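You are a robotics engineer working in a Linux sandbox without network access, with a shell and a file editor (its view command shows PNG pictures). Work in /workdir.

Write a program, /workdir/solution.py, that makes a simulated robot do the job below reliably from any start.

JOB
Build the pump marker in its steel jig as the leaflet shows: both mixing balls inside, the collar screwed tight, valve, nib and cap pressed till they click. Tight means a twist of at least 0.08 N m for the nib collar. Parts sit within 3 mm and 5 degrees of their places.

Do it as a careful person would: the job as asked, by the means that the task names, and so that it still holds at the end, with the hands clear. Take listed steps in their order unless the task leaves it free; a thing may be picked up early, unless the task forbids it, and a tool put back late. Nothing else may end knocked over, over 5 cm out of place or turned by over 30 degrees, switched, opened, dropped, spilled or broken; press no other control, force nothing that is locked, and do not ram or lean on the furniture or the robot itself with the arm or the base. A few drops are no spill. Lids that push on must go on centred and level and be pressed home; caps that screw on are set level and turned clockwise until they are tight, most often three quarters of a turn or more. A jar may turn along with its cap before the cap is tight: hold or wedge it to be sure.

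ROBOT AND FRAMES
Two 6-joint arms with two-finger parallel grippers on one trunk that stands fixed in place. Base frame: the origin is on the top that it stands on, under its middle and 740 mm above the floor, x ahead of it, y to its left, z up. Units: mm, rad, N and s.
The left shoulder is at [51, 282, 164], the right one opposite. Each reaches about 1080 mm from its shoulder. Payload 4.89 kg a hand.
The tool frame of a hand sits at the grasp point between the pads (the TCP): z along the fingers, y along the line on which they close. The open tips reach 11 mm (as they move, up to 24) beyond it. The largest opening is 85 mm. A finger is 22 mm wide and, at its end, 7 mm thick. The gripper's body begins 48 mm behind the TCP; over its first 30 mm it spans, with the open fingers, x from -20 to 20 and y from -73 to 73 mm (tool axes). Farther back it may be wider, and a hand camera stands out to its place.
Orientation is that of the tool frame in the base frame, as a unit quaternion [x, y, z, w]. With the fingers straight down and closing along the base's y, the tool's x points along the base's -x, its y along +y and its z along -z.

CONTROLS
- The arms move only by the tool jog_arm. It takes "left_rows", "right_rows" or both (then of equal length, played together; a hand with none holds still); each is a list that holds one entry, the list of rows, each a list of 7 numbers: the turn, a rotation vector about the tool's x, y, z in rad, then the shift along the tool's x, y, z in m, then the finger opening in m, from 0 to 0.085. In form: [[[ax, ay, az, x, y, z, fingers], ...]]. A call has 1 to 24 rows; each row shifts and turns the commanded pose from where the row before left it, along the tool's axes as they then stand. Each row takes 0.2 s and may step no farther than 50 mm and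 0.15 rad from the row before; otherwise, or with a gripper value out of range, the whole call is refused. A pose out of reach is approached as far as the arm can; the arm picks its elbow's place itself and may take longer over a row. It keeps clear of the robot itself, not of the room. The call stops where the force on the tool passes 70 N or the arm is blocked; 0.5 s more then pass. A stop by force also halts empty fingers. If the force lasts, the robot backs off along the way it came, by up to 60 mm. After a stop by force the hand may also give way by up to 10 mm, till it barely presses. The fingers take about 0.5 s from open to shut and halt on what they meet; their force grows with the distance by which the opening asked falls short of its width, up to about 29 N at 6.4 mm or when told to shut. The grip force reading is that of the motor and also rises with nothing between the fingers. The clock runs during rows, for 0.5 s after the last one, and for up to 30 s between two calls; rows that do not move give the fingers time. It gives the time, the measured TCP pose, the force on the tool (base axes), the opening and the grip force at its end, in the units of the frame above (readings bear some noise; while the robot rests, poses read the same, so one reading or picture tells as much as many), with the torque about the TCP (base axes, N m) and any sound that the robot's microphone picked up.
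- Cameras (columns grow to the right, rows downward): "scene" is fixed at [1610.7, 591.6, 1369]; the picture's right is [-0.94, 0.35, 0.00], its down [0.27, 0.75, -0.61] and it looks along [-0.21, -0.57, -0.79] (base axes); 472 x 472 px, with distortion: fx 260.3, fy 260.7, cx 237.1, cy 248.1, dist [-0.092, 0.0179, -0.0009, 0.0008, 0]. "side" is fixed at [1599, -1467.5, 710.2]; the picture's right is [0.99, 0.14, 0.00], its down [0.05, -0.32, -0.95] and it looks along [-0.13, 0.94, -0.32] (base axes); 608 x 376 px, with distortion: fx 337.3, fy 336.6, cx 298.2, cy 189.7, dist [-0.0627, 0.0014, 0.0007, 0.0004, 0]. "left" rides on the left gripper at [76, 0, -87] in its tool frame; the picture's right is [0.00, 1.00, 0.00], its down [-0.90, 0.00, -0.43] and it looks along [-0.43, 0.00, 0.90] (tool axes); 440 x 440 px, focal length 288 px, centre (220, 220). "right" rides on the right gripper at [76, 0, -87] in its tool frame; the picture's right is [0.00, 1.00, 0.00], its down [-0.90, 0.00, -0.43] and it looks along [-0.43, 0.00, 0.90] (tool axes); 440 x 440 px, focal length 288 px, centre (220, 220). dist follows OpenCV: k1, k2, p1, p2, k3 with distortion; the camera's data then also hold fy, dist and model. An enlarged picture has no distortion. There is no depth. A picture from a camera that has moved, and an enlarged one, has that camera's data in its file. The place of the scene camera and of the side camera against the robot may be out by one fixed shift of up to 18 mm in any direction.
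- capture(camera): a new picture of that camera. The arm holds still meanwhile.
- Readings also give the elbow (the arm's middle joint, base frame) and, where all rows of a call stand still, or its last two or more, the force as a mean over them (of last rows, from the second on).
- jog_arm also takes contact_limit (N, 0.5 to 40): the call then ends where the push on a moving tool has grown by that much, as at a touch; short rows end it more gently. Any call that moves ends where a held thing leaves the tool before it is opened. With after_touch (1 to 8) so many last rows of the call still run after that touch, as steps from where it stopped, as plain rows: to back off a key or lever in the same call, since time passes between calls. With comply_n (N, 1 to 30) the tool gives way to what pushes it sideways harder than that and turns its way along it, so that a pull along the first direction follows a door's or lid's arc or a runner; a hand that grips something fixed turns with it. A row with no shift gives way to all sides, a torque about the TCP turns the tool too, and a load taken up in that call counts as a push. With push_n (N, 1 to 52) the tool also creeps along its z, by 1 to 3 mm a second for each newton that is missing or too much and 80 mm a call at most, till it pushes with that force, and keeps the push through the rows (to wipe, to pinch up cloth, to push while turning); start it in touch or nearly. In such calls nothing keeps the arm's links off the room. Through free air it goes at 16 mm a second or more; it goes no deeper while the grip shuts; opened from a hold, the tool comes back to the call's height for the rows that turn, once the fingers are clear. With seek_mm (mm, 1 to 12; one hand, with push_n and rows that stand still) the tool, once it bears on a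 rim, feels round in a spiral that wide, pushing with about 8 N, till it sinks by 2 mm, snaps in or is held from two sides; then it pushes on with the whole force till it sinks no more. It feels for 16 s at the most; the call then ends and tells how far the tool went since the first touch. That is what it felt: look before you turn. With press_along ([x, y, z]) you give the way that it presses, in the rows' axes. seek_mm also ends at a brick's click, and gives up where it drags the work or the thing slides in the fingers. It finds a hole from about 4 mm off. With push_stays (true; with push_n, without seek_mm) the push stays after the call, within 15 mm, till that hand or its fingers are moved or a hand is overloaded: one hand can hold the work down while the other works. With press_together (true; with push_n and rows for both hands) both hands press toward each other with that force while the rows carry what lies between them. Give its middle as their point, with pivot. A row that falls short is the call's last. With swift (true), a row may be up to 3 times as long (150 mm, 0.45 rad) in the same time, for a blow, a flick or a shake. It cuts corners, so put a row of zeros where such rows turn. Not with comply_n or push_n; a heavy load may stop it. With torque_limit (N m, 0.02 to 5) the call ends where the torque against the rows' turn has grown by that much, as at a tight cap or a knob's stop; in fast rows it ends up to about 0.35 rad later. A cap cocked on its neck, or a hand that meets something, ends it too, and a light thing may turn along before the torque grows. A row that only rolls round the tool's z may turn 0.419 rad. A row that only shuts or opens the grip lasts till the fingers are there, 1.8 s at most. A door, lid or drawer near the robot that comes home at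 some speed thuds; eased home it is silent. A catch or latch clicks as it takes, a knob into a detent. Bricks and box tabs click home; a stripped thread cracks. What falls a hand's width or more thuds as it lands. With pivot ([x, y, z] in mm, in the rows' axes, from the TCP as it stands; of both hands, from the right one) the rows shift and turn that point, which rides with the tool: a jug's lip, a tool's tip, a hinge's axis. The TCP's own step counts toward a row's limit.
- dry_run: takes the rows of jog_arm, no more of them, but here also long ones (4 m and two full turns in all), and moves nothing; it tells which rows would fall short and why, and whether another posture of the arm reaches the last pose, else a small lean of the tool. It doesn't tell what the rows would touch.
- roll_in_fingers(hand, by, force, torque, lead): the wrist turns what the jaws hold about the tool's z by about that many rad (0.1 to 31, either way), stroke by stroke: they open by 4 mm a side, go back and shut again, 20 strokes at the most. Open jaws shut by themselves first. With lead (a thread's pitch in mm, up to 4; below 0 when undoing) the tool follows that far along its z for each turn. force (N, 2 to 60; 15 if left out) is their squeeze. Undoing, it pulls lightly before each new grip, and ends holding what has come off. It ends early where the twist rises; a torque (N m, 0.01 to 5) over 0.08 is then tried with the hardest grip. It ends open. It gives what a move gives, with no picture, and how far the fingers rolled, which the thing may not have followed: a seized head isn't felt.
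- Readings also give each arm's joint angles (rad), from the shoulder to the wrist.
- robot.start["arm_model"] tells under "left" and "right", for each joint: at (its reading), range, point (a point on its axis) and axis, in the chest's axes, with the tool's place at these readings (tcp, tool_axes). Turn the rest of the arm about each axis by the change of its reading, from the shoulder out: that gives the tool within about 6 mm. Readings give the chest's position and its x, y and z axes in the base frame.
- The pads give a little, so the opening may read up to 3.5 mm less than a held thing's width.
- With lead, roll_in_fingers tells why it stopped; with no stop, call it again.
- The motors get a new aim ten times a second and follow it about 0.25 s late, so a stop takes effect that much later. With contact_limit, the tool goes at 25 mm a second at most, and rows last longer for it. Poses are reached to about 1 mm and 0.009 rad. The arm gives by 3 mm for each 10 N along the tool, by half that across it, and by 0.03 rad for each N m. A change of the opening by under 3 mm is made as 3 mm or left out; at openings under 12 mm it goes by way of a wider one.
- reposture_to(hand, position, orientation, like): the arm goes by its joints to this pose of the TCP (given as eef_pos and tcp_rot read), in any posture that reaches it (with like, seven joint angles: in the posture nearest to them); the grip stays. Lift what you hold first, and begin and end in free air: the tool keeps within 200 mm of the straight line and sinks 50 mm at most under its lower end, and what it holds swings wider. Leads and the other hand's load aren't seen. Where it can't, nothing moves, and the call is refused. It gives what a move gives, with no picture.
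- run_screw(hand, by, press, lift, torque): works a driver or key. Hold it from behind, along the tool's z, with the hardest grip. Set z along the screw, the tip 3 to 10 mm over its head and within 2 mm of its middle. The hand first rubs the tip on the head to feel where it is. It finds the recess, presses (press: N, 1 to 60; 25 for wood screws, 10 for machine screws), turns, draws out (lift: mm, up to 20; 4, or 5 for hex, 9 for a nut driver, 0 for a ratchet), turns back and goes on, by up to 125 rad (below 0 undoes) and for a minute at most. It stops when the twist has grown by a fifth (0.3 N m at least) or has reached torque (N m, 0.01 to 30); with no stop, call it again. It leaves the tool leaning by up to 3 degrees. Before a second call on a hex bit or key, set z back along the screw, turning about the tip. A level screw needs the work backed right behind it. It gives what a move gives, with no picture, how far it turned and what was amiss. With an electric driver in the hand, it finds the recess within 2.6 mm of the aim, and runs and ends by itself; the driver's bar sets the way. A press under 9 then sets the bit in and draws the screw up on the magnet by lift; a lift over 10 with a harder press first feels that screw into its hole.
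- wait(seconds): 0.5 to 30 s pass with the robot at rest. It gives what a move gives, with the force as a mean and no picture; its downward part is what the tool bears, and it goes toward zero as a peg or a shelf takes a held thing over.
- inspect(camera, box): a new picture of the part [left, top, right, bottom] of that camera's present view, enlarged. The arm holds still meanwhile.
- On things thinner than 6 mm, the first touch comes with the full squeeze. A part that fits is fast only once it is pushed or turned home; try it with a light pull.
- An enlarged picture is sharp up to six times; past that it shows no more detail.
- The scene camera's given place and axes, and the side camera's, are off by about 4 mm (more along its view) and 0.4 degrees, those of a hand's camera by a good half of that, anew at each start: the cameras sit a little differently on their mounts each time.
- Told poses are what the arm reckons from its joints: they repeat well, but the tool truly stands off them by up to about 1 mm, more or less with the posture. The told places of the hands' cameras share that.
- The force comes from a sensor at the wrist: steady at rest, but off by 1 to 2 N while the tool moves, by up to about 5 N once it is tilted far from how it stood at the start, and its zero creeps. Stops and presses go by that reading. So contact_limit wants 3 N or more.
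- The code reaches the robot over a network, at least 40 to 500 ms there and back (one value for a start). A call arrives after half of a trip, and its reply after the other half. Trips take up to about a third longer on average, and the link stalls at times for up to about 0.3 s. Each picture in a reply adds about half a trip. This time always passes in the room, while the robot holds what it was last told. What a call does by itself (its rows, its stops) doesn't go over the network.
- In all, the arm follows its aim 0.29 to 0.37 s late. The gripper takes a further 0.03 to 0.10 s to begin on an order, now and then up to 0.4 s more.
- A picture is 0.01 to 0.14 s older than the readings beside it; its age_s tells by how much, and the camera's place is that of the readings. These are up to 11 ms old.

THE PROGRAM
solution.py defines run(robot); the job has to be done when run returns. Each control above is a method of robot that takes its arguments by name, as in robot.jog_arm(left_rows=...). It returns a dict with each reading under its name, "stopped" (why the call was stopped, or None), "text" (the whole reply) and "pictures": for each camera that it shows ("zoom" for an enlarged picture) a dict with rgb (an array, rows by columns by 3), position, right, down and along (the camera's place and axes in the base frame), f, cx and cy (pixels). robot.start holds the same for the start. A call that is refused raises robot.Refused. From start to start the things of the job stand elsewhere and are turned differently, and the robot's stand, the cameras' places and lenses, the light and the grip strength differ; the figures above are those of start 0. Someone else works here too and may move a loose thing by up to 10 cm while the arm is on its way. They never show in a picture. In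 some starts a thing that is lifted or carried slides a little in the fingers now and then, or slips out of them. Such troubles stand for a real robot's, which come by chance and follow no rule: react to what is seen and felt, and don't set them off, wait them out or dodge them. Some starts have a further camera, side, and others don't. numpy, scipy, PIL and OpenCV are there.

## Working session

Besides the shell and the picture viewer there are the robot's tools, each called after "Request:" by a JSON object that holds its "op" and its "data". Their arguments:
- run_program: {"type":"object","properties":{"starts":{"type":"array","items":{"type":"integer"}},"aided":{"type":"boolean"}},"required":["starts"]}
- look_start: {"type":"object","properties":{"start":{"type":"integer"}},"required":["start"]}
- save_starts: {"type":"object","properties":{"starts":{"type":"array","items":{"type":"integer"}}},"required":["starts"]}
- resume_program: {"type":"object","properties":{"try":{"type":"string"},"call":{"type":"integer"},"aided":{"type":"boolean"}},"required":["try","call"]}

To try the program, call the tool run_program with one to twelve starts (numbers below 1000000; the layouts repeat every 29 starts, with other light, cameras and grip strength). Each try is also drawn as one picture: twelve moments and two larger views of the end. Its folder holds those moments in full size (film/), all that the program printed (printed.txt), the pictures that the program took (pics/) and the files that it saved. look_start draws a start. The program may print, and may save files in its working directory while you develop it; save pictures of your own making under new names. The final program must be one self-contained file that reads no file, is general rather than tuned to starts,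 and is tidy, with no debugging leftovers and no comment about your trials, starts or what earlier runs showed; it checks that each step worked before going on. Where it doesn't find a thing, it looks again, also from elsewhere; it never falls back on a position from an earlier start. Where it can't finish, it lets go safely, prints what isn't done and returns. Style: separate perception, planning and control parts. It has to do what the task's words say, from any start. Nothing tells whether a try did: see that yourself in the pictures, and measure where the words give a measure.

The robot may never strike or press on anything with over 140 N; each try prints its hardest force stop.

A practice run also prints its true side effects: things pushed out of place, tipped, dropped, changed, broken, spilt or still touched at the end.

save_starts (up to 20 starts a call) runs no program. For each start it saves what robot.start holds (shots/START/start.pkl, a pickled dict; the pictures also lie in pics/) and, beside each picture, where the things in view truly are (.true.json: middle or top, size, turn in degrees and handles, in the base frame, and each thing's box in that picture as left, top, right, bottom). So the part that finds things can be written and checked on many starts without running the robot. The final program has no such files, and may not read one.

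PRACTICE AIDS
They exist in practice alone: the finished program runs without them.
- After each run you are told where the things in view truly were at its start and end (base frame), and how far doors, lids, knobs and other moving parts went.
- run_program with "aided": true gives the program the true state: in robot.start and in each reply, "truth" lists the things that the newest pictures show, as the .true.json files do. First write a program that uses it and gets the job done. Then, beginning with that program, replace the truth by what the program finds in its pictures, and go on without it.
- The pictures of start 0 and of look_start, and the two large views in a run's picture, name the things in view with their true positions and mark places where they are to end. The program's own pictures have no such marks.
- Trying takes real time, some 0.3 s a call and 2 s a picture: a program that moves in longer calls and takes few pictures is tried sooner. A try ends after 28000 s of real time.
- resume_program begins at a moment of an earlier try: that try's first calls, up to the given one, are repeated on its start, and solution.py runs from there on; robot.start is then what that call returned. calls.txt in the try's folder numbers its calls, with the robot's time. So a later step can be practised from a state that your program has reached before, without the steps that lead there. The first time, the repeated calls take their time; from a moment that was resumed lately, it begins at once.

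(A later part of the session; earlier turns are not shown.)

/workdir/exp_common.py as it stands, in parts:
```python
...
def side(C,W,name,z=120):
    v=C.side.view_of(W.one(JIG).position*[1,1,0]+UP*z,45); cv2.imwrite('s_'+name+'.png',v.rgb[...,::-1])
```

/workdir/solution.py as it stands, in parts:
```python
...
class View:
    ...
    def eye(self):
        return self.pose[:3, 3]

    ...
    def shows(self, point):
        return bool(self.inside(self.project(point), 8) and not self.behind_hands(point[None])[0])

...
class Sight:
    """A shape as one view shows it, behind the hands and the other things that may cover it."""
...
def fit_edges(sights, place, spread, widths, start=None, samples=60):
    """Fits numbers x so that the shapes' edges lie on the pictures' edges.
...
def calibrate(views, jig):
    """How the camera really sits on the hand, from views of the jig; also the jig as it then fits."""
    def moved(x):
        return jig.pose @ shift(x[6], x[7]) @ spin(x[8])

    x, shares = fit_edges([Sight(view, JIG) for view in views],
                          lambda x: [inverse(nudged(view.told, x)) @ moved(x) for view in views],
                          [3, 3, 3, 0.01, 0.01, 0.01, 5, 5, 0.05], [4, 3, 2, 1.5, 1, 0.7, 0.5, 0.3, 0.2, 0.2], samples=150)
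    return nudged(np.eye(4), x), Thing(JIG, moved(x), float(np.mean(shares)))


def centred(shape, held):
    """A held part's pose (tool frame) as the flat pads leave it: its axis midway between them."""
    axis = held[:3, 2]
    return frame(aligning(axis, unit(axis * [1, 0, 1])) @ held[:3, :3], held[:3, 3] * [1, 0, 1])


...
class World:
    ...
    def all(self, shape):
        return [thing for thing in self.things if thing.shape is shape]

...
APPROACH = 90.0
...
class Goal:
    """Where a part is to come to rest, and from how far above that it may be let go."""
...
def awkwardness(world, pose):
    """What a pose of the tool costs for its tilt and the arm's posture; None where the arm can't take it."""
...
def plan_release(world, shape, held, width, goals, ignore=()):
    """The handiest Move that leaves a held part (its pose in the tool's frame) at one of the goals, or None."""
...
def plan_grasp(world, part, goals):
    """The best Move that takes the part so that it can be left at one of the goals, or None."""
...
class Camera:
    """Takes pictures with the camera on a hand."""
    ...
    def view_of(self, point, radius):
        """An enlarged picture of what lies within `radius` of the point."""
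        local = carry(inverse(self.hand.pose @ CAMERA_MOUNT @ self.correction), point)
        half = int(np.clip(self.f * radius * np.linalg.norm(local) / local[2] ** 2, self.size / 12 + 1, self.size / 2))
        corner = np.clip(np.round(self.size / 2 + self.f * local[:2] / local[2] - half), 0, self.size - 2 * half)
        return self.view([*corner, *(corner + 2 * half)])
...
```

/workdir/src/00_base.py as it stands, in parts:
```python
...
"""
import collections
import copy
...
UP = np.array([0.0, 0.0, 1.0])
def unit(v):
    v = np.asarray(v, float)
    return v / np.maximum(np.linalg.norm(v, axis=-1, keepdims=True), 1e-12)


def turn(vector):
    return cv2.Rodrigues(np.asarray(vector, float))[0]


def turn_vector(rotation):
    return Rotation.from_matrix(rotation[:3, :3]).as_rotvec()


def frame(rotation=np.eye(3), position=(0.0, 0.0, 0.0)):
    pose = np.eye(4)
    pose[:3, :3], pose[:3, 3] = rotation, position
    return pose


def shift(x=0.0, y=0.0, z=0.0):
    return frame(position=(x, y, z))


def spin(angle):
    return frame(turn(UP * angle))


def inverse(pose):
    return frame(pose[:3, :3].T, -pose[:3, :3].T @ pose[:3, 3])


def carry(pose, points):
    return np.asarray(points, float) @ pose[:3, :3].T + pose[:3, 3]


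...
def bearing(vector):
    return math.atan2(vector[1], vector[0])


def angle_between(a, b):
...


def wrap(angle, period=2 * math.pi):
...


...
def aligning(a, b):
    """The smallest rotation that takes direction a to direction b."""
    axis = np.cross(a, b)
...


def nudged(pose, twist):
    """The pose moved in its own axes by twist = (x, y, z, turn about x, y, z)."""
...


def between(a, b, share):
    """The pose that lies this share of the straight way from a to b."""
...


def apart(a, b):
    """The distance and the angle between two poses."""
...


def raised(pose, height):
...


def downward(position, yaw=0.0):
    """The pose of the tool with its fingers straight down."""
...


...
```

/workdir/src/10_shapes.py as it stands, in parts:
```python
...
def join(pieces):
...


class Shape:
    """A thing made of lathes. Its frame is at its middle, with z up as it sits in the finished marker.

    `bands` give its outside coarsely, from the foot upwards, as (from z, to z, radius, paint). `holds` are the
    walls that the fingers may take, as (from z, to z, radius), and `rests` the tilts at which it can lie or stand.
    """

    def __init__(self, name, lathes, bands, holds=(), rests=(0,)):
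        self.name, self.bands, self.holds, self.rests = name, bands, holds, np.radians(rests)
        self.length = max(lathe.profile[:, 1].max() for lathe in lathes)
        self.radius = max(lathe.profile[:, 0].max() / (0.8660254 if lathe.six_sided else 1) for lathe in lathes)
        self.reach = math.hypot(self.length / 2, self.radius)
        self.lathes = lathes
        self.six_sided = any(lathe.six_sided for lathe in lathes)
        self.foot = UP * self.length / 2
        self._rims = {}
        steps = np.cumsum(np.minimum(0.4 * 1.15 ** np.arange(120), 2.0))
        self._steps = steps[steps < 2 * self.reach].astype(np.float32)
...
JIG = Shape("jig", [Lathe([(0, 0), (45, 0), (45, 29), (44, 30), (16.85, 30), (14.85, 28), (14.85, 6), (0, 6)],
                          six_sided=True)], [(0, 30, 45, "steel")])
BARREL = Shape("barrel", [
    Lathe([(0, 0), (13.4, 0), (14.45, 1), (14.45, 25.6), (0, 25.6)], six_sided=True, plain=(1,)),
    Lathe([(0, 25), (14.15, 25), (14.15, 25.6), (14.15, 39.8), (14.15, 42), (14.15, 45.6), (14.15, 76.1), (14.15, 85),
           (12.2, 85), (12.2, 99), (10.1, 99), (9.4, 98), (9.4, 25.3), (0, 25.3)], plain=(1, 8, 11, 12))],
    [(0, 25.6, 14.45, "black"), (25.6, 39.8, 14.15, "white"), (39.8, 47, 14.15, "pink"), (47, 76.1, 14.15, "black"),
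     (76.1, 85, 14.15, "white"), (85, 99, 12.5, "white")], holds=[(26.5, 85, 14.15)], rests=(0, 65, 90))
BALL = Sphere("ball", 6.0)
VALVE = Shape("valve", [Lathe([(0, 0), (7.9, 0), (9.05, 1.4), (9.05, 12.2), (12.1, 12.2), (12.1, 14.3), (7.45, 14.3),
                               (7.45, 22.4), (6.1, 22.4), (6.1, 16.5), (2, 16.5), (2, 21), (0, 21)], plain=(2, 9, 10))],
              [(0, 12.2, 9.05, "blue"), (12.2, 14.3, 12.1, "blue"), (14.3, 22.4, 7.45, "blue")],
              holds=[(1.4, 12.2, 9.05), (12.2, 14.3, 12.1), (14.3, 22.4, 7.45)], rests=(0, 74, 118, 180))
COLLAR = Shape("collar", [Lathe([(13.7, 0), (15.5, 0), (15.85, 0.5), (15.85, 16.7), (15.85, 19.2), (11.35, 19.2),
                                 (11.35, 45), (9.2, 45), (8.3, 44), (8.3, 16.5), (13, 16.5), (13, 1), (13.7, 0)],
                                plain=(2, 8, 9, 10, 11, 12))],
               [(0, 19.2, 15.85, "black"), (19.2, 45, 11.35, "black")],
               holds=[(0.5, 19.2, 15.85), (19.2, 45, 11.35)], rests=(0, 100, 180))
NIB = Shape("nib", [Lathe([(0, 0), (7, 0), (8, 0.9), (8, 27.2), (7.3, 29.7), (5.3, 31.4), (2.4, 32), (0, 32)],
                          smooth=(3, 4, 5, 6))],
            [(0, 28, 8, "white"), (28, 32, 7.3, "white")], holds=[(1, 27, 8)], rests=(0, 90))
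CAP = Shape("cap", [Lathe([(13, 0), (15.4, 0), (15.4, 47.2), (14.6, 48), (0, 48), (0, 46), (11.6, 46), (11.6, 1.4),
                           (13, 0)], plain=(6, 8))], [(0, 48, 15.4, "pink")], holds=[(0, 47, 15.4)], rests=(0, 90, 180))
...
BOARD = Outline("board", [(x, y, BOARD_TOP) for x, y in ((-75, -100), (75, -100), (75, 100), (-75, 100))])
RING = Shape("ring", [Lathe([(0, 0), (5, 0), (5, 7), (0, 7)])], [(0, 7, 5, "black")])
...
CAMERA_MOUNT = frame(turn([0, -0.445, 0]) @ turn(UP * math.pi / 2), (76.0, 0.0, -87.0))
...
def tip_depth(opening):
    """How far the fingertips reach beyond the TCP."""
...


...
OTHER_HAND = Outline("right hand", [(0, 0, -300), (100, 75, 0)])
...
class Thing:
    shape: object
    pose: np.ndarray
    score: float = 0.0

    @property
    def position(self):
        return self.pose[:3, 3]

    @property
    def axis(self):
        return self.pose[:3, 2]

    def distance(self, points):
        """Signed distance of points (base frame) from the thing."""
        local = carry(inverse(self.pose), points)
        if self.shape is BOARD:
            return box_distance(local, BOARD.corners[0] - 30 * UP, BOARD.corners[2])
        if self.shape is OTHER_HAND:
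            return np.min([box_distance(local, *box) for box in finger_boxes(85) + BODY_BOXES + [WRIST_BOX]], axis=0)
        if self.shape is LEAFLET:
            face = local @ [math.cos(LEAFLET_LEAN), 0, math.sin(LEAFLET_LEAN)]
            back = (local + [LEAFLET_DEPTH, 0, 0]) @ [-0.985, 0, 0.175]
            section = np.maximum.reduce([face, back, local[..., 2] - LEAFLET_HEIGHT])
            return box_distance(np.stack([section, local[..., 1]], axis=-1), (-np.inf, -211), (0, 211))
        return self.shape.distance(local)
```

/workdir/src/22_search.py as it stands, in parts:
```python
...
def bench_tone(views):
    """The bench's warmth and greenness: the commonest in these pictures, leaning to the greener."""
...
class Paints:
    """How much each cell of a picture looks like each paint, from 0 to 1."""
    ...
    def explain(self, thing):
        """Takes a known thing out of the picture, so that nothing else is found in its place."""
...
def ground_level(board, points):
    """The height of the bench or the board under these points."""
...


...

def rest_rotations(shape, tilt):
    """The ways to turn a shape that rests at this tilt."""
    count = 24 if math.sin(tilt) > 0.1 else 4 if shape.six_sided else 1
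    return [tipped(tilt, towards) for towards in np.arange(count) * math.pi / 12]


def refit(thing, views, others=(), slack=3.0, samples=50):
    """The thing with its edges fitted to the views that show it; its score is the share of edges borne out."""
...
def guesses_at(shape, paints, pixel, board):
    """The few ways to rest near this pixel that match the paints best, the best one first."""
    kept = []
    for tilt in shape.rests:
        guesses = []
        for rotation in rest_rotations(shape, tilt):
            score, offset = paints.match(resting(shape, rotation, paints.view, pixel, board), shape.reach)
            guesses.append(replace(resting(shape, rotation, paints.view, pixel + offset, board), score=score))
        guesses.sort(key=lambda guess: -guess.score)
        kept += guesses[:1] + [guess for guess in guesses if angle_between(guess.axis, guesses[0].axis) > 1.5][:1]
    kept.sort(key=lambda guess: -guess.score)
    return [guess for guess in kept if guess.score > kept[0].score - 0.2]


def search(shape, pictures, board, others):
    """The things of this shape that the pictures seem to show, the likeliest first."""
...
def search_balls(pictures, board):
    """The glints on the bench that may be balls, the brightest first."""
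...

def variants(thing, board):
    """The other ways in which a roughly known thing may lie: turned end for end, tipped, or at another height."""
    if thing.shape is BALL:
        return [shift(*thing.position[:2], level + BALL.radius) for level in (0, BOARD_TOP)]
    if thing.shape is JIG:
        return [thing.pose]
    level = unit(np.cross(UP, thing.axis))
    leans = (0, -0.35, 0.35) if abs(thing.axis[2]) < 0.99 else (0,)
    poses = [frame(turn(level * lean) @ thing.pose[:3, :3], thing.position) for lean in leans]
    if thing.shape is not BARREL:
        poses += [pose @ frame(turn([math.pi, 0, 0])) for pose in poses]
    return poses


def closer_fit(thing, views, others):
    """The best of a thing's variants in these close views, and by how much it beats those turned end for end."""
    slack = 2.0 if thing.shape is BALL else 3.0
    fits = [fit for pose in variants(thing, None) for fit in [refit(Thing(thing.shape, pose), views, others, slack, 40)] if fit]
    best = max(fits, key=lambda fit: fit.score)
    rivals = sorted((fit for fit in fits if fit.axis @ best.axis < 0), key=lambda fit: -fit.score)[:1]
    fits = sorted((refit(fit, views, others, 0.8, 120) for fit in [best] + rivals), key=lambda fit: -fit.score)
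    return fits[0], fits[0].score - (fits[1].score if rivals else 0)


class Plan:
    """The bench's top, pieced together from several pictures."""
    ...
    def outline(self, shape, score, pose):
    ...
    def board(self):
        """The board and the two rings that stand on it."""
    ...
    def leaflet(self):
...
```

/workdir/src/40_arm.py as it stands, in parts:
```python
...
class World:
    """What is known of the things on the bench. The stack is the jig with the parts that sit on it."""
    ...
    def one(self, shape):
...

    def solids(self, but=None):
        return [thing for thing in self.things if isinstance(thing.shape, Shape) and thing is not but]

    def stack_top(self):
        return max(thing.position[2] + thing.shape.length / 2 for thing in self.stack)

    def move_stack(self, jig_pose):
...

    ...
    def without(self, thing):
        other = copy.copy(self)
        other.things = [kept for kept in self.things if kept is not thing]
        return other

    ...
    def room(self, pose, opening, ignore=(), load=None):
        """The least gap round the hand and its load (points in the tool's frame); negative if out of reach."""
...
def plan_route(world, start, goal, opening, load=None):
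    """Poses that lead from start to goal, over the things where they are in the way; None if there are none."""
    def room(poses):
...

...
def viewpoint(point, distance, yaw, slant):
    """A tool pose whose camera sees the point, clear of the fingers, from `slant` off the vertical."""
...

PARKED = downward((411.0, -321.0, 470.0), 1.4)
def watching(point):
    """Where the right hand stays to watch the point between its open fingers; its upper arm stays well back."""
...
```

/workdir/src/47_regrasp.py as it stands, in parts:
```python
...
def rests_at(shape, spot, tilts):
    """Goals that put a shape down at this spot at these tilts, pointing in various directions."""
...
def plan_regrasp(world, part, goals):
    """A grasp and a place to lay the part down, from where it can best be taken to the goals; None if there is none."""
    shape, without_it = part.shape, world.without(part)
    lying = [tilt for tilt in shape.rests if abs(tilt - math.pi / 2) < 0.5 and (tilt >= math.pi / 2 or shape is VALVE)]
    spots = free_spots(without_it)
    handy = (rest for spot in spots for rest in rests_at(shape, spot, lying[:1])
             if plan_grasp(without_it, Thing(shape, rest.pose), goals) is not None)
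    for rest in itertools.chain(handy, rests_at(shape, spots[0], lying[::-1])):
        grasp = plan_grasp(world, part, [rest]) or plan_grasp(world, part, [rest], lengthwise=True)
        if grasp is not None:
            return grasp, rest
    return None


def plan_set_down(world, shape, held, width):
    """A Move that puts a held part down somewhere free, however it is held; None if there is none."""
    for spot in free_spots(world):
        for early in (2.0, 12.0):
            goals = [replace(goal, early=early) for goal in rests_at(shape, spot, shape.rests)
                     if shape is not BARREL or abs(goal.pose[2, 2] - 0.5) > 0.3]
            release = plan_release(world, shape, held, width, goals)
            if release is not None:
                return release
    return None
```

```bash
cd /workdir && python3 - <<'E'
p='src/10_shapes.py'; s=open(p).read()
s=s.replace('''    walls that the fingers may take, as (from z, to z, radius), and `rests` the tilts at which it can lie or stand.
    """

    def __init__(self, name, lathes, bands, holds=(), rests=(0,)):
        self.name, self.bands, self.holds, self.rests = name, bands, holds, np.radians(rests)
''','''    walls that the fingers may take, as (from z, to z, radius). `rests` are the tilts in degrees at which it can
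    lie or stand by itself, `leans` those at which it may be propped against something.
    """

    def __init__(self, name, lathes, bands, holds=(), rests=(0,), leans=()):
        self.name, self.bands, self.holds = name, bands, holds
        self.rests, self.leans = list(np.radians(rests)), list(np.radians(leans))
''')
s=s.replace("rests=(0, 65, 90))","rests=(0, 90), leans=(65,))")
s=s.replace('''    @property
    def axis(self):
        return self.pose[:3, 2]
''','''    @property
    def axis(self):
        return self.pose[:3, 2]

    @property
    def foot(self):
        return carry(self.pose, -self.shape.foot)

    @property
    def top(self):
        return carry(self.pose, self.shape.foot)
''')
open(p,'w').write(s)
p='src/22_search.py'; s=open(p).read()
s=s.replace("    for tilt in shape.rests:\n","    for tilt in shape.rests + shape.leans:\n")
s=s.replace("def variants(thing, board):","def variants(thing):").replace("variants(thing, None)","variants(thing)")
s=s.replace('''def rest_rotations(''','''def grounded(thing, board):
    """The thing's pose, set right on the ground if it is nearly there."""
    skin = carry(thing.pose, thing.shape.skin(1.5)[0])
    lift = (ground_level(board, skin) - skin[:, 2]).max()
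    return raised(thing.pose, lift) if abs(lift) < 2.5 else thing.pose


def rest_rotations(''')
open(p,'w').write(s)
p='src/47_regrasp.py'; s=open(p).read()
s=s.replace("if abs(tilt - math.pi / 2) < 0.5 and (tilt >= math.pi / 2 or shape is VALVE)]","if math.sin(tilt) > 0.5]")
s=s.replace('''rests_at(shape, spot, shape.rests)
                     if shape is not BARREL or abs(goal.pose[2, 2] - 0.5) > 0.3]''','rests_at(shape, spot, shape.rests)]')
open(p,'w').write(s)
p='src/40_arm.py'; s=open(p).read()
s=s.replace("return max(thing.position[2] + thing.shape.length / 2 for thing in self.stack)","return max(thing.top[2] for thing in self.stack)")
s=s.replace('''    def solids(self''','''    def loose(self, shape):
        return [thing for thing in self.things if thing.shape is shape and thing not in self.stack]

    def forget(self, thing):
        self.things = [kept for kept in self.things if kept is not thing]
        self.stack = [kept for kept in self.stack if kept is not thing]

    def solids(self''')
s=s.replace('''        other.things = [kept for kept in self.things if kept is not thing]
        return other''','''        other.forget(thing)
        return other''')
open(p,'w').write(s)
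E
cat > src/24_survey.py <<'E'


class Survey:
    """What a set of pictures from above shows. Each thing that is accepted is taken out of the pictures."""

    LIKELY = {JIG: 0.2, BARREL: 0.2, CAP: 0.2, VALVE: 0.2, COLLAR: 0.2, NIB: 0.33, BALL: 0.16}
    POSSIBLE = 0.12

    def __init__(self, views, tone):
        plan = Plan([Paints(view, tone) for view in views])
        widest = min(view.f for view in views)
        self.pictures = [paints for paints in plan.pictures if paints.sharp.f > 1.2 * widest] or plan.pictures
        self.things, self.candidates = [], {}
        self.board, *rings = plan.board()
        self.accept([self.board, plan.leaflet()] + rings)

    def accept(self, things):
        self.things += things
        for thing, paints in itertools.product(things, self.pictures):
            paints.explain(thing)

    def likeliest(self, shape, count):
        """Up to so many things of this shape; less likely ones are kept among the candidates."""
        solids = [thing for thing in self.things if isinstance(thing.shape, Shape)]
        found = search_balls(self.pictures, self.board) if shape is BALL else search(shape, self.pictures, self.board, solids)
        self.candidates[shape] = [thing for thing in found if thing.score > self.POSSIBLE][:count + 2]
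        for thing in self.candidates[shape]:
            thing.pose = grounded(thing, self.board)
        return [thing for thing in found if thing.score > self.LIKELY[shape]][:count]

    def find_parts(self, shapes):
        """Accepts the loose parts, the plainest to see first."""
        for shape in self.LIKELY:
            if shape in shapes:
                self.accept(self.likeliest(shape, shapes.count(shape)))
E
cat > src/26_calibrate.py <<'E'


def level_pose(jig):
    """A roughly fitted jig's pose, set flat on the bench."""
    return shift(*jig.position[:2], JIG.length / 2) @ spin(bearing(jig.pose[:, 0]))


def stack_sights(view, stack, others=()):
    return [Sight(view, thing.shape, [other for other in [*stack, *others] if other is not thing]) for thing in stack]


def calibrate(views, jig):
    """How the camera really sits on the hand, from views of the jig; also the jig as it then fits."""
    def moved(x):
        return jig.pose @ shift(x[6], x[7]) @ spin(x[8])

    x, shares = fit_edges([Sight(view, JIG) for view in views],
                          lambda x: [inverse(nudged(view.told, x)) @ moved(x) for view in views],
                          [3, 3, 3, 0.01, 0.01, 0.01, 5, 5, 0.05], [4, 3, 2, 1.5, 1, 0.7, 0.5, 0.3, 0.2, 0.2], samples=150)
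    return nudged(np.eye(4), x), Thing(JIG, moved(x), float(np.median(shares)))


def fit_stack(views, stack):
    """The jig as it stands in these views with the parts on it."""
    jig = stack[0]

    def change(x):
        return jig.pose @ shift(x[0], x[1]) @ spin(x[2]) @ inverse(jig.pose)

    x, shares = fit_edges([sight for view in views for sight in stack_sights(view, stack)],
                          lambda x: [inverse(view.pose) @ change(x) @ thing.pose for view in views for thing in stack],
                          [4, 4, 0.08], [4, 3, 2, 1.5, 1, 0.6, 0.4, 0.3], samples=100)
    return Thing(JIG, change(x) @ jig.pose, float(np.mean(shares[::len(stack)])))


def register(view, stack):
    """The shift of a camera (own axes) that puts the stack in its known place; also the jig as it is then turned."""
    jig = stack[0]

    def change(x):
        return jig.pose @ spin(x[3]) @ inverse(jig.pose)

    x, shares = fit_edges(stack_sights(view, stack),
                          lambda x: [inverse(view.pose @ shift(*x[:3])) @ change(x) @ thing.pose for thing in stack],
                          [4, 4, 4, 0.05], [5, 3, 2, 1.5, 1, 0.6, 0.4, 0.3], samples=120)
    return shift(*x[:3]), Thing(JIG, change(x) @ jig.pose, shares[0])
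E
cat > src/28_measure.py <<'E'


def fit_level_shift(thing, view, others):
    """The thing as one view shows it, if it has only shifted a little on its ground."""
    x, shares = fit_edges([Sight(view, thing.shape, others)], lambda x: [inverse(view.pose) @ shift(*x) @ thing.pose],
                          [2, 2], [2, 1.5, 1, 0.6, 0.4, 0.25, 0.2], samples=100)
    return Thing(thing.shape, shift(*x) @ thing.pose, shares[0])


def centred(held):
    """A held part's pose (tool frame) as the flat pads leave it: its axis midway between them."""
    axis = held[:3, 2]
    return frame(aligning(axis, unit(axis * [1, 0, 1])) @ held[:3, :3], held[:3, 3] * [1, 0, 1])


def fit_on_stack(part, pivot, play, stack, near, far):
    """Fits a part and the stack under it to a picture from the working hand and one from the side.

    The part may have shifted along and turned about the axes of `pivot` by about `play` (six numbers). The far
    camera is registered to the stack. Returns the part, and the jig as the near camera has it.
    """
    fitted = replace(part)
    sights = [Sight(view, part.shape, stack) for view in (near, far)]
    sights += [sight for pair in zip(*(stack_sights(view, stack, [fitted]) for view in (near, far))) for sight in pair]

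    def place(x):
        eyes = inverse(near.pose), inverse(shift(*(x[6:9] + x[9:12])) @ far.pose)
        fitted.pose = nudged(pivot, x) @ inverse(pivot) @ part.pose
        return [eye @ pose for pose in [fitted.pose] + [shift(*x[6:9]) @ thing.pose for thing in stack] for eye in eyes]

    widths = [width for width in (4, 3, 2) if width <= 0.8 * max(play)] + [1.5, 1, 0.6, 0.4, 0.25, 0.2]
    x, shares = fit_edges(sights, place, [*play, 1.5, 1.5, 1.0, 0.7, 0.7, 0.7], widths, samples=100)
    place(x)
    fitted.score = float(np.mean(shares[:2]))
    LOG('     fit', part.shape.name, x[:3], np.degrees(x[3:6]), 'off', x[6:9], x[9:], np.array(shares))  #DEV
    return fitted, Thing(JIG, shift(*x[6:9]) @ stack[0].pose, float(np.mean(shares[2:])))
E
cat > src/48_looks.py <<'E'


def close_views(world, thing, slants):
    """Poses of the tool from which the camera sees a thing closely, one for each slant if there is room.

    Slants count from the vertical, along the thing's axis, one way or the other by their sign.
    """
    ahead = bearing(thing.axis) if abs(thing.axis[2]) < 0.95 else math.pi / 2
    poses = []
    for slant in slants:
        options = []
        for yaw, farther in itertools.product(np.arange(-11, 13) * math.pi / 12, (0, 90)):
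            pose = viewpoint(thing.position, 230 + thing.shape.reach + farther, yaw, abs(slant))
            cost = awkwardness(world, pose)
            if cost is not None:
                aside = abs(wrap(yaw - ahead - math.pi * (slant < 0))) if slant else 0.0
                options.append((0.3 * cost + aside + farther / 150, pose))
        for _, pose in sorted(options, key=lambda option: option[0]):
            line = np.linspace(thing.position, carry(pose, CAMERA_MOUNT[:3, 3]), 40)[3:]
            if world.distance(line, [thing]).min() > 4 and world.room(pose, 85) > 15:
                poses.append(pose)
                break
    return poses


def upright_pose(world, tips, opening):
    """A pose of the tool with its fingers straight down and their tips at this point."""
    for yaw in (-0.7, 0.0, -1.4, 0.7):
        pose = downward(tips + UP * tip_depth(opening), yaw)
        if world.room(pose, opening, world.stack) > 10:
            return pose
    return None


HALVES = [(0, 10, 230, 240), (210, 10, 440, 240)]
SURVEY_ROUNDS = [
    [(downward((x, y, 350)), HALVES) for x, y in ((430, 230), (600, 230), (600, -20), (430, -20))]
    + [(downward((480, -30, 380), 0.05 - math.pi), [None])],
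    [(downward((430, y, 400), yaw), HALVES) for yaw, y in ((-1.57, -20), (-1.57, 230), (1.57, 230))],
    [(viewpoint(np.array([x, y, 0.0]), 480, yaw, slant), HALVES) for x, y, yaw, slant in (
        (560, 500, 1.7, 0.6), (300, 450, 2.2, 0.65), (330, 100, 2.8, 0.5), (330, -200, -2.2, 0.5), (600, -300, -1.4, 0.6))],
]
E
cat > src/50_control.py <<'E'


# ======================================================================================================
# Control
# ======================================================================================================

class Trouble(Exception):
    """A step that did not work."""


class Hand:
    """Moves one hand and keeps track of where it is and where it is told to be."""

    ROWS_PER_CALL = 24

    def __init__(self, robot, side):
        self.robot, self.side = robot, side
        self.heard = ""
        self.note(robot.start)
        self.aim, self.opening = self.pose, min(self.width, 85.0)

    def note(self, reply):
        """Takes in the readings of a reply; tells why the call stopped, if it did."""
        self.pose = frame(Rotation.from_quat(reply[self.side + "_tcp_rot"]).as_matrix(), reply[self.side + "_eef_pos"])
        self.force = np.array(reply[self.side + "_contact_force"], float)
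        self.torque = np.array(reply[self.side + "_ft_torque"], float)
        self.width = float(reply[self.side + "_grip_width"])
        self.heard += "".join(line for line in reply["text"].splitlines() if line.startswith("heard"))
        self.reply = reply  #DEV
        if reply["stopped"] or "heard" in reply["text"]: LOG("    !", reply["stopped"], [l for l in reply["text"].splitlines() if l.startswith("heard")], self.pose[:3, 3], self.force, self.width)  #DEV
        return reply["stopped"]

    def jog(self, steps, **options):
        """Plays steps, each a pose in the axes that the step before left; tells why it stopped, if it did."""
        rows = [[float(v) for v in (*turn_vector(step), *step[:3, 3] / 1000, self.opening / 1000)] for step in steps]
        stopped = self.note(self.robot.jog_arm(**{self.side + "_rows": [rows]}, **options))
        for step in steps:
            self.aim = self.aim @ frame(turn(turn_vector(step)), step[:3, 3])
        if stopped:
            self.aim = self.pose
        return stopped

    def follow(self, poses, step=40.0, **options):
        """Goes through the poses in straight lines, `step` mm to a row at most; tells why it stopped, if it did."""
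        steps, at = [], self.aim
        for pose in poses:
            distance, angle = apart(at, pose)
            count = math.ceil(max(distance / step, angle / 0.14) - 1e-4)
            stations = [between(at, pose, k / max(count, 1)) for k in range(count + 1)]
            steps += [inverse(a) @ b for a, b in zip(stations[:-1], stations[1:])]
            at = stations[-1]
        for first in range(0, len(steps), self.ROWS_PER_CALL):
            stopped = self.jog(steps[first:first + self.ROWS_PER_CALL], **options)
            if stopped:
                return stopped
            distance, angle = apart(self.aim, self.pose)
            if distance > 2 or angle > 0.015: LOG("    lag", distance, angle, self.force)  #DEV
            self.aim = self.pose if distance > 2.5 or angle > 0.03 else between(self.aim, self.pose, 0.25)
        return None

    def grip(self, opening):
        self.opening = float(np.clip(opening, 0, 85))
        self.jog([np.eye(4)] * 3)
        return self.width


class Arm(Hand):
    """The working hand. It goes round the known things and keeps track of its load, whose pose is in the tool's frame."""

    TOUCH = "the force on the tool changed"

    def __init__(self, robot, world):
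        super().__init__(robot, "left")
        self.world = world
        self.load, self.load_width = None, 0.0

    def carried(self):
        return Thing(self.load.shape, self.pose @ self.load.pose)

    def check_load(self):
        if self.load is not None and self.width < 0.4 * self.load_width:
            name, self.load = self.load.shape.name, None
            raise Trouble(f"the {name} slipped out of the fingers")

    def move(self, poses, step=40.0, feel=None):
        """Goes through the poses. With `feel` (N) it ends at a touch, and tells whether there was one."""
        stopped = self.follow(poses, step, **({"contact_limit": feel} if feel else {}))
        if stopped and self.TOUCH not in stopped:
            self.grip(self.opening)
            self.check_load()
            raise Trouble(f"the arm stopped: {stopped}")
        self.check_load()
        return bool(stopped)

    def route_to(self, goal):
        load = None if self.load is None else carry(self.load.pose, self.load.shape.coarse_skin)
        return plan_route(self.world, self.aim, goal, max(self.width, 0), load)

    def go(self, goal):
        route = self.route_to(goal)
        if route is None:
            raise Trouble("there is no free way for the arm")
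        self.move(route)

    def push(self, depth):
        """Aims so much lower while in touch; the arm gives, so the force grows."""
        self.jog([inverse(self.aim) @ raised(self.aim, -depth)])

    def relax(self):
        self.jog([inverse(self.aim) @ self.pose])

    def grasp(self, part, grasp):
        """Shuts the fingers on a part; they open again if they don't end at its width."""
        if not -4.0 < self.grip(0) - grasp.width < 2.0:
            LOG("   width", self.width, grasp.width)  #DEV
            self.grip(grasp.opening)
            raise Trouble(f"the fingers missed the {part.shape.name}")
        held = inverse(self.pose) @ part.pose
        self.load, self.load_width = Thing(part.shape, centred(held) if abs(held[1, 2]) < 0.5 else held), grasp.width
        self.world.forget(part)

    def let_go(self, opening):
        """Opens the fingers and backs out; gives the part as it was left."""
        self.check_load()
        part, self.load = self.carried(), None
        self.grip(opening)
        self.move([self.aim @ shift(z=-50)], step=15)
        return part

    def withdraw(self):
        """Backs off along the fingers and rises over all low things, as far as there is room."""
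        for pose in (self.aim @ shift(z=-60), None):
            pose = raised(self.aim, max(200 - self.aim[2, 3], 0)) if pose is None else pose
            if self.aim[2, 3] < 200 and self.world.room(pose, self.width) > 0 and pose[2, 3] >= self.aim[2, 3] - 5:
                self.follow([pose], 20, contact_limit=10)

    def roll(self, angle, lead, torque):
        """Turns what stands between the fingers, stroke by stroke; tells how far, and whether it met resistance."""
        reply = self.robot.roll_in_fingers(hand=self.side, by=angle, force=15, torque=torque, lead=lead)
        stopped = self.note(reply)
        self.aim, self.opening = self.pose, self.width
        return float(reply["fingers rolled"]), bool(stopped)

    def twist(self, torque):
        """Turns what the fingers hold clockwise in small steps; tells whether the twist reached this torque."""
        start, zero = self.aim, self.torque[2]
        reached = False
        while not reached and apart(start, self.aim)[1] < 0.45:
            self.jog([spin(0.015)] + [np.eye(4)] * 2)
            reached = self.torque[2] - zero >= torque
            LOG("    twist", apart(start, self.aim)[1], self.torque[2] - zero)  #DEV
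        return reached
E
cat > src/57_scout.py <<'E'


class Scout:
    """Goes and looks, to keep the world up to date. The right hand stands by and watches the stack from the side."""

    SEEN = 0.33

    def __init__(self, robot, arm, world):
        self.arm, self.world = arm, world
        self.watcher = Hand(robot, "right")
        self.camera, self.side_camera = (Camera(hand, [arm, self.watcher], robot.start["pictures"][hand.side])
                                         for hand in (arm, self.watcher))
        self.tone, self.views, self.wanted = None, [], []

    def begin(self, parts):
        """Finds the jig and the parts, and sets both cameras right by the jig."""
        self.wanted = list(parts)
        self.post_watcher(PARKED)
        for _ in self.surveys():
            if self.world.stack and self.calibrate():
                break
        else:
            raise Trouble("the jig is not to be seen")
        for view in self.views:
            view.pose = view.told @ self.camera.correction
        self.take_in()
        self.post_watcher(watching(self.world.stack[0].position + 110 * UP))

    def post_watcher(self, pose):
        if self.watcher.follow([pose]):
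            raise Trouble("the right hand did not get to its place")
        self.world.forget(self.world.one(OTHER_HAND))
        self.world.things.append(Thing(OTHER_HAND, self.watcher.pose))

    def visit(self, pose):
        """Goes to a pose if there is a way; tells whether there was."""
        route = self.arm.route_to(pose) if self.world.room(pose, self.arm.width) > 10 else None
        if route is not None:
            self.arm.move(route)
        return route is not None

    def surveys(self):
        """Looks over the bench from more and more places, and yields what shows after each round."""
        self.views = []
        if self.arm.load is None:
            self.arm.grip(85)
        for stations in SURVEY_ROUNDS:
            self.views += [self.camera.view(box) for pose, boxes in stations if self.visit(pose) for box in boxes]
            if self.views:
                self.tone = self.tone or bench_tone(self.views)
                yield self.take_in()

    def take_in(self):
        """Renews the world from the pictures of the survey."""
        survey, world = Survey(self.views, self.tone), self.world
        for jig in survey.likeliest(JIG, 1):
            if not world.stack:
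                world.stack = [Thing(JIG, level_pose(jig))]
            elif apart(jig.pose, world.stack[0].pose)[0] > 5 or abs(wrap(bearing((inverse(jig.pose) @ world.stack[0].pose)[:, 0]), math.pi / 3)) > 0.08:
                world.move_stack(level_pose(jig))
        survey.accept(world.stack)
        elsewhere = [thing.shape for thing in world.stack + [self.arm.load] if thing is not None]
        survey.find_parts(list((collections.Counter(self.wanted) - collections.Counter(elsewhere)).elements()))
        world.things = survey.things + [world.one(OTHER_HAND)]
        LOG(" survey", len(self.views), [(t.shape.name, t.position.round().tolist(), round(t.score, 2)) for t in survey.things if t.shape is not RING])  #DEV
        return survey

    def calibrate(self):
        jig = self.world.stack[0]
        views = [self.camera.view_of(jig.position, 65) for yaw in (-math.pi / 2, 0, math.pi / 2) for slant in (0.0, 0.5)
                 if self.visit(viewpoint(jig.position, 240, yaw, slant))]
        if len(views) < 3:
            return False
        correction, fitted = calibrate(views, jig)
        LOG(" calib", len(views), correction[:3, 3], turn_vector(correction) * 1000, fitted.position, fitted.score)  #DEV
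        if fitted.score < self.SEEN:
            return False
        self.camera.correction, jig.pose = correction, fitted.pose
        return True

    def views_of(self, thing, slants):
        if self.arm.load is None and self.arm.opening < 85:
            self.arm.grip(85)
        return [self.camera.view_of(thing.position, thing.shape.reach + 16)
                for pose in close_views(self.world, thing, slants) if self.visit(pose)]

    def look_closely(self, part):
        """Measures how a roughly known part lies; tells whether it is really there."""
        views = []
        for slants in ((0.65, 0.0, -0.65), (-0.95, 0.95)):
            views += self.views_of(part, slants)
            fitted, margin = closer_fit(part, views, self.world.solids(but=part))
            LOG(" close", part.shape.name, len(views), part.position, "->", fitted.position, fitted.axis, fitted.score, margin)  #DEV
            KEEP("close_" + part.shape.name, views, [fitted])  #DEV
            if fitted.score < self.SEEN:
                return False
            if margin > 0.05:
                break
        part.pose, part.score = grounded(fitted, self.world.one(BOARD)), fitted.score
        return True

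    def locate(self, shape):
        """A loose part of this shape, seen closely just now."""
        for part in self.world.loose(shape)[:1]:
            if self.look_closely(part):
                return part
            self.world.forget(part)
        mirages = []
        for survey in self.surveys():
            for part in survey.candidates[shape]:
                self.world.forget(part)
                if all(apart(part.pose, mirage.pose)[0] > 5 for mirage in mirages):
                    self.world.things.append(part)
                    if self.look_closely(part):
                        return part
                    self.world.forget(part)
                    mirages.append(part)
        raise Trouble(f"the {shape.name} is not to be seen")

    def look_round(self, part):
        """Measures the parts that lie close to this one."""
        skin = carry(part.pose, part.shape.coarse_skin)
        for other in self.world.solids(but=part):
            if other.shape in self.wanted and other not in self.world.stack and other.distance(skin).min() < 18:
                self.look_closely(other)

    def track(self, part):
        """Corrects a part's place by a picture from where the hand is; gives how far it had shifted."""
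        view = self.camera.view_of(part.position, part.shape.reach + 10)
        fitted = fit_level_shift(part, view, self.world.solids(but=part))
        LOG("   track", fitted.position - part.position, fitted.score, part.score)  #DEV
        KEEP("track_" + part.shape.name, [view], [fitted])  #DEV
        if fitted.score < 0.5 * part.score:
            raise Trouble(f"the {part.shape.name} is no longer where it was")
        distance, part.pose = apart(part.pose, fitted.pose)[0], fitted.pose
        return distance

    def sees_stack(self):
        """Registers the side camera to the stack; tells whether that still stands where it is known."""
        top = self.world.stack_top()
        view = self.side_camera.view_of(self.world.stack[0].position * [1, 1, 0] + UP * top * 0.4, 62 + 0.2 * top)
        correction, jig = register(view, self.world.stack)
        LOG("  watch", correction[:3, 3], math.degrees(apart(jig.pose, self.world.stack[0].pose)[1]), jig.score)  #DEV
        if jig.score >= self.SEEN:
            self.side_camera.correction = self.side_camera.correction @ correction
            self.world.move_stack(jig.pose)
        return jig.score >= self.SEEN

    def watch_stack(self):
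        """Makes sure of where the stack stands, and finds it anew if it has been moved."""
        if self.sees_stack():
            return
        self.arm.withdraw()
        for _ in self.surveys():
            jig = fit_stack(self.views_of(self.world.stack[0], (0.5, 0.0, -0.5)), self.world.stack)
            if jig.score >= self.SEEN:
                self.world.move_stack(jig.pose)
                self.post_watcher(watching(jig.position + 110 * UP))
                if self.sees_stack():
                    return
        raise Trouble("the jig is not to be seen")

    def measure(self, part, pivot, plays):
        """Fits a part on or over the stack to both cameras, with more play if need be; also corrects the stack."""
        top = self.world.stack_top()
        low, high = min(top - 25, part.foot[2]), max(part.top[2], top)
        middle = self.world.stack[0].position * [1, 1, 0] + UP * (low + high) / 2
        near, far = (camera.view_of(middle, (high - low) / 2 + 8) for camera in (self.camera, self.side_camera))
        stack = self.world.stack[1:] or self.world.stack
        fits = []
        for play in plays:
            fits.append(fit_on_stack(part, pivot, play, stack, near, far))
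            if fits[-1][0].score > 0.5:
                break
        fitted, base = max(fits, key=lambda fit: fit[0].score)
        KEEP("measure_" + part.shape.name, [near, far], [fitted] + stack, base.position - stack[0].position)  #DEV
        if base.score < 0.25:
            raise Trouble("the stack is no longer where it was")
        self.world.move_stack(shift(*(base.position - stack[0].position)) @ self.world.stack[0].pose)
        return fitted

    def measure_load(self):
        """Measures how the part now sits in the fingers, over the stack."""
        play = np.array([2.5, 0.4, 2.5, 0.015, 0.05, 0.03])
        part = self.measure(self.arm.carried(), self.arm.pose @ shift(z=16), [play, play * [2.5, 1, 2.5, 1, 3, 1]])
        if part.score < 0.25:
            raise Trouble(f"the {part.shape.name} is not to be seen in the fingers")
        self.arm.load.pose = inverse(self.arm.pose) @ part.pose
E
cat > src/60_job.py <<'E'


# ======================================================================================================
# The job
# ======================================================================================================

@dataclass(frozen=True)
class Step:
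    """One part of the marker. Heights are those of its foot over the bench."""
    shape: Shape
    words: str
    entered: float      # under this it is guided by the part below
    rest: float         # here it comes to rest by itself
    home: float         # here it sits in the finished marker
    early: float        # it may be let go this far over its rest
    fixing: str = ""


STEPS = [Step(BARREL, "barrel in the jig", 20.0, 6.0, 6.0, 8.0),
         Step(BALL, "first ball in the barrel", 108.0, 101.0, 10.0, 6.0),
         Step(BALL, "second ball in the barrel", 108.0, 101.0, 20.0, 6.0),
         Step(VALVE, "valve pressed in", 103.2, 100.5, 92.8, 1.5, "press"),
         Step(COLLAR, "collar screwed tight", 101.5, 97.6, 91.5, 3.0, "screw"),
         Step(NIB, "nib pressed in", 130.0, 122.0, 120.8, 3.0, "press"),
         Step(CAP, "cap pressed on", 125.0, 111.5, 110.5, 8.0, "press")]

ATTEMPTS = 7
HARDEST_PRESS = 55.0
THREAD_PITCH = 3.0
TIGHT_TWIST = 0.16


class Builder:
    """Puts the marker together, step by step."""

    def __init__(self, robot):
        self.robot, self.world = robot, World()
        self.arm = Arm(robot, self.world)
        self.scout = Scout(robot, self.arm, self.world)

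    def goal(self, step):
        return Goal(self.world.stack[0].pose @ shift(z=step.rest + (step.shape.length - JIG.length) / 2), step.early)

    def off_axis(self, point):
        return float(np.linalg.norm((point - self.world.stack[0].position)[:2]))

    def take(self, part, grasp):
        """Closes in on a part, looking on the way whether it is still there, and lifts it."""
        relative = inverse(part.pose) @ grasp.pose
        LOG("  take", part.shape.name, grasp.pose[:3, 3], grasp.pose[:3, 2], grasp.pose[:3, 0], grasp.width, grasp.opening)  #DEV
        try:
            self.arm.grip(grasp.opening)
            self.arm.go(grasp.pose @ shift(z=-APPROACH))
            self.scout.track(part)
            for back in (25, 0, 0):
                target = part.pose @ relative @ shift(z=-back)
                if self.arm.move([target], step=5, feel=5):
                    if apart(self.arm.pose, part.pose @ relative)[0] > 3:
                        raise Trouble(f"the hand met something on its way to the {part.shape.name}")
                    self.arm.move([self.arm.aim @ shift(z=-1.5)])
                    self.scout.track(part)
                    break
                if self.scout.track(part) < 1.5 and back == 0:
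                    break
            self.arm.grasp(part, grasp)
        except Trouble:
            self.world.failed_grasps.append(grasp.pose)
            self.arm.withdraw()
            self.world.forget(part)
            raise
        self.arm.move([raised(self.arm.aim, 60)], step=15)

    def lay_down(self, release):
        LOG("  lay", release.pose[:3, 3], release.pose[:3, 2])  #DEV
        self.arm.go(raised(release.pose, 30))
        self.arm.move([raised(release.pose, -2)], step=2, feel=4)
        self.world.things.append(self.arm.let_go(release.opening))

    def fetch(self, step):
        """Gets the step's part into the hand so that it can be put on the stack; lays it down anew if need be."""
        for _ in range(4):
            part = self.scout.locate(step.shape)
            self.scout.look_round(part)
            grasp = plan_grasp(self.world, part, [self.goal(step)])
            if grasp is not None:
                return self.take(part, grasp)
            regrasp = None if step.shape is BALL else plan_regrasp(self.world, part, [self.goal(step)])
            if regrasp is None:
                self.world.forget(part)
                break
            self.take(part, regrasp[0])
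            load, width = self.arm.load, self.arm.load_width
            self.lay_down(plan_release(self.world, load.shape, load.pose, width, [regrasp[1]]) or self.way_to_set_down())
        raise Trouble(f"the {step.shape.name} lies where the fingers can't take it")

    def way_to_set_down(self):
        release = plan_set_down(self.world, self.arm.load.shape, self.arm.load.pose, self.arm.load_width)
        if release is None:
            raise Trouble(f"there is no place to put the {self.arm.load.shape.name} down")
        return release

    def hover(self, step, gap, like):
        """How to leave the held part on the stack, and the pose from which to do it, `gap` over the stack."""
        load = self.arm.load
        release = plan_release(self.world, load.shape, load.pose, self.arm.load_width, [self.goal(step)], like=like)
        if release is None:
            raise Trouble(f"the {load.shape.name} sits badly in the fingers")
        foot = Thing(load.shape, release.pose @ load.pose).foot[2]
        return release, raised(release.pose, self.world.stack_top() + gap - foot)

    def line_up(self, step):
        """Brings the held part right over the stack."""
        self.arm.go(self.hover(step, 22, None)[1])
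        for turn_number in range(5):
            self.scout.measure_load()
            part = self.arm.carried()
            LOG("   line", (part.foot - self.world.stack[0].position)[:2], np.degrees(part.axis[:2]), TRUTH(self, part))  #DEV
            if turn_number and self.off_axis(part.foot) < 0.9 and (step.shape is BALL or angle_between(part.axis, UP) < 0.025):
                return
            self.arm.move([self.hover(step, 6, self.arm.aim)[1]], step=10)

    def insert(self, step):
        """Lowers the held part till it rests; gives the opening that lets it go, or None if it met a rim."""
        release, over = self.hover(step, 3, self.arm.aim)
        self.arm.move([over], step=2, feel=4)
        touched = self.arm.move([raised(release.pose, 0 if step.shape is BALL else -2)], step=1.5, feel=4)
        LOG("   down", touched, self.arm.carried().foot - self.world.stack[0].position * [1, 1, 0], self.arm.force, TRUTH(self, self.arm.carried()))  #DEV
        if touched and (step.shape is VALVE or self.arm.carried().foot[2] > step.entered):
            self.arm.push(3)
            self.arm.relax()
            LOG("   pushed", self.arm.carried().foot[2], self.arm.force)  #DEV
            if self.arm.carried().foot[2] > step.entered:
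                self.arm.move([raised(release.pose, -2)], step=1.5, feel=4)
                LOG("   down again", self.arm.carried().foot[2], self.arm.force)  #DEV
        if self.arm.carried().foot[2] <= step.entered:
            return release.opening
        self.arm.move([raised(over, 10)], step=5)
        return None

    def place(self, step):
        """Leaves the held part on the stack."""
        for _ in range(3):
            self.scout.watch_stack()
            self.line_up(step)
            opening = self.insert(step)
            if opening is not None:
                self.arm.heard = ""
                return self.arm.let_go(opening)
        raise Trouble(f"the {step.shape.name} does not go into its place")

    def stand_over(self, height, opening):
        """Brings the fingers, straight down and this far open, to a height over the stack."""
        pose = upright_pose(self.world, self.world.stack[0].position * [1, 1, 0] + UP * height, opening)
        if pose is None:
            raise Trouble("there is no room for the hand over the jig")
        self.arm.go(pose)
        self.arm.grip(opening)

    def inspect_top(self, step, highest):
        """Looks at the stack's top part from over it; it must stand straight, with its foot at most so high."""
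        part = self.world.stack[-1]
        self.stand_over(part.top[2] + 38, 45)
        self.world.stack.remove(part)
        try:
            play = np.array([1.5, 1.5, 3.0, 0.03, 0.03, 0.03])
            seen = self.scout.measure(part, part.pose, [play, 2.5 * play])
        finally:
            self.world.stack.append(part)
        LOG("  top", step.shape.name, seen.foot - self.world.stack[0].position * [1, 1, 0], np.degrees(seen.axis[:2]), seen.score, TRUTH(self, seen))  #DEV
        if seen.score < 0.25:
            self.world.forget(part)
            raise Trouble(f"the {step.shape.name} is not on the stack")
        part.pose = seen.pose
        return self.off_axis(seen.position) < 3 and angle_between(seen.axis, UP) < 0.12 and seen.foot[2] <= highest

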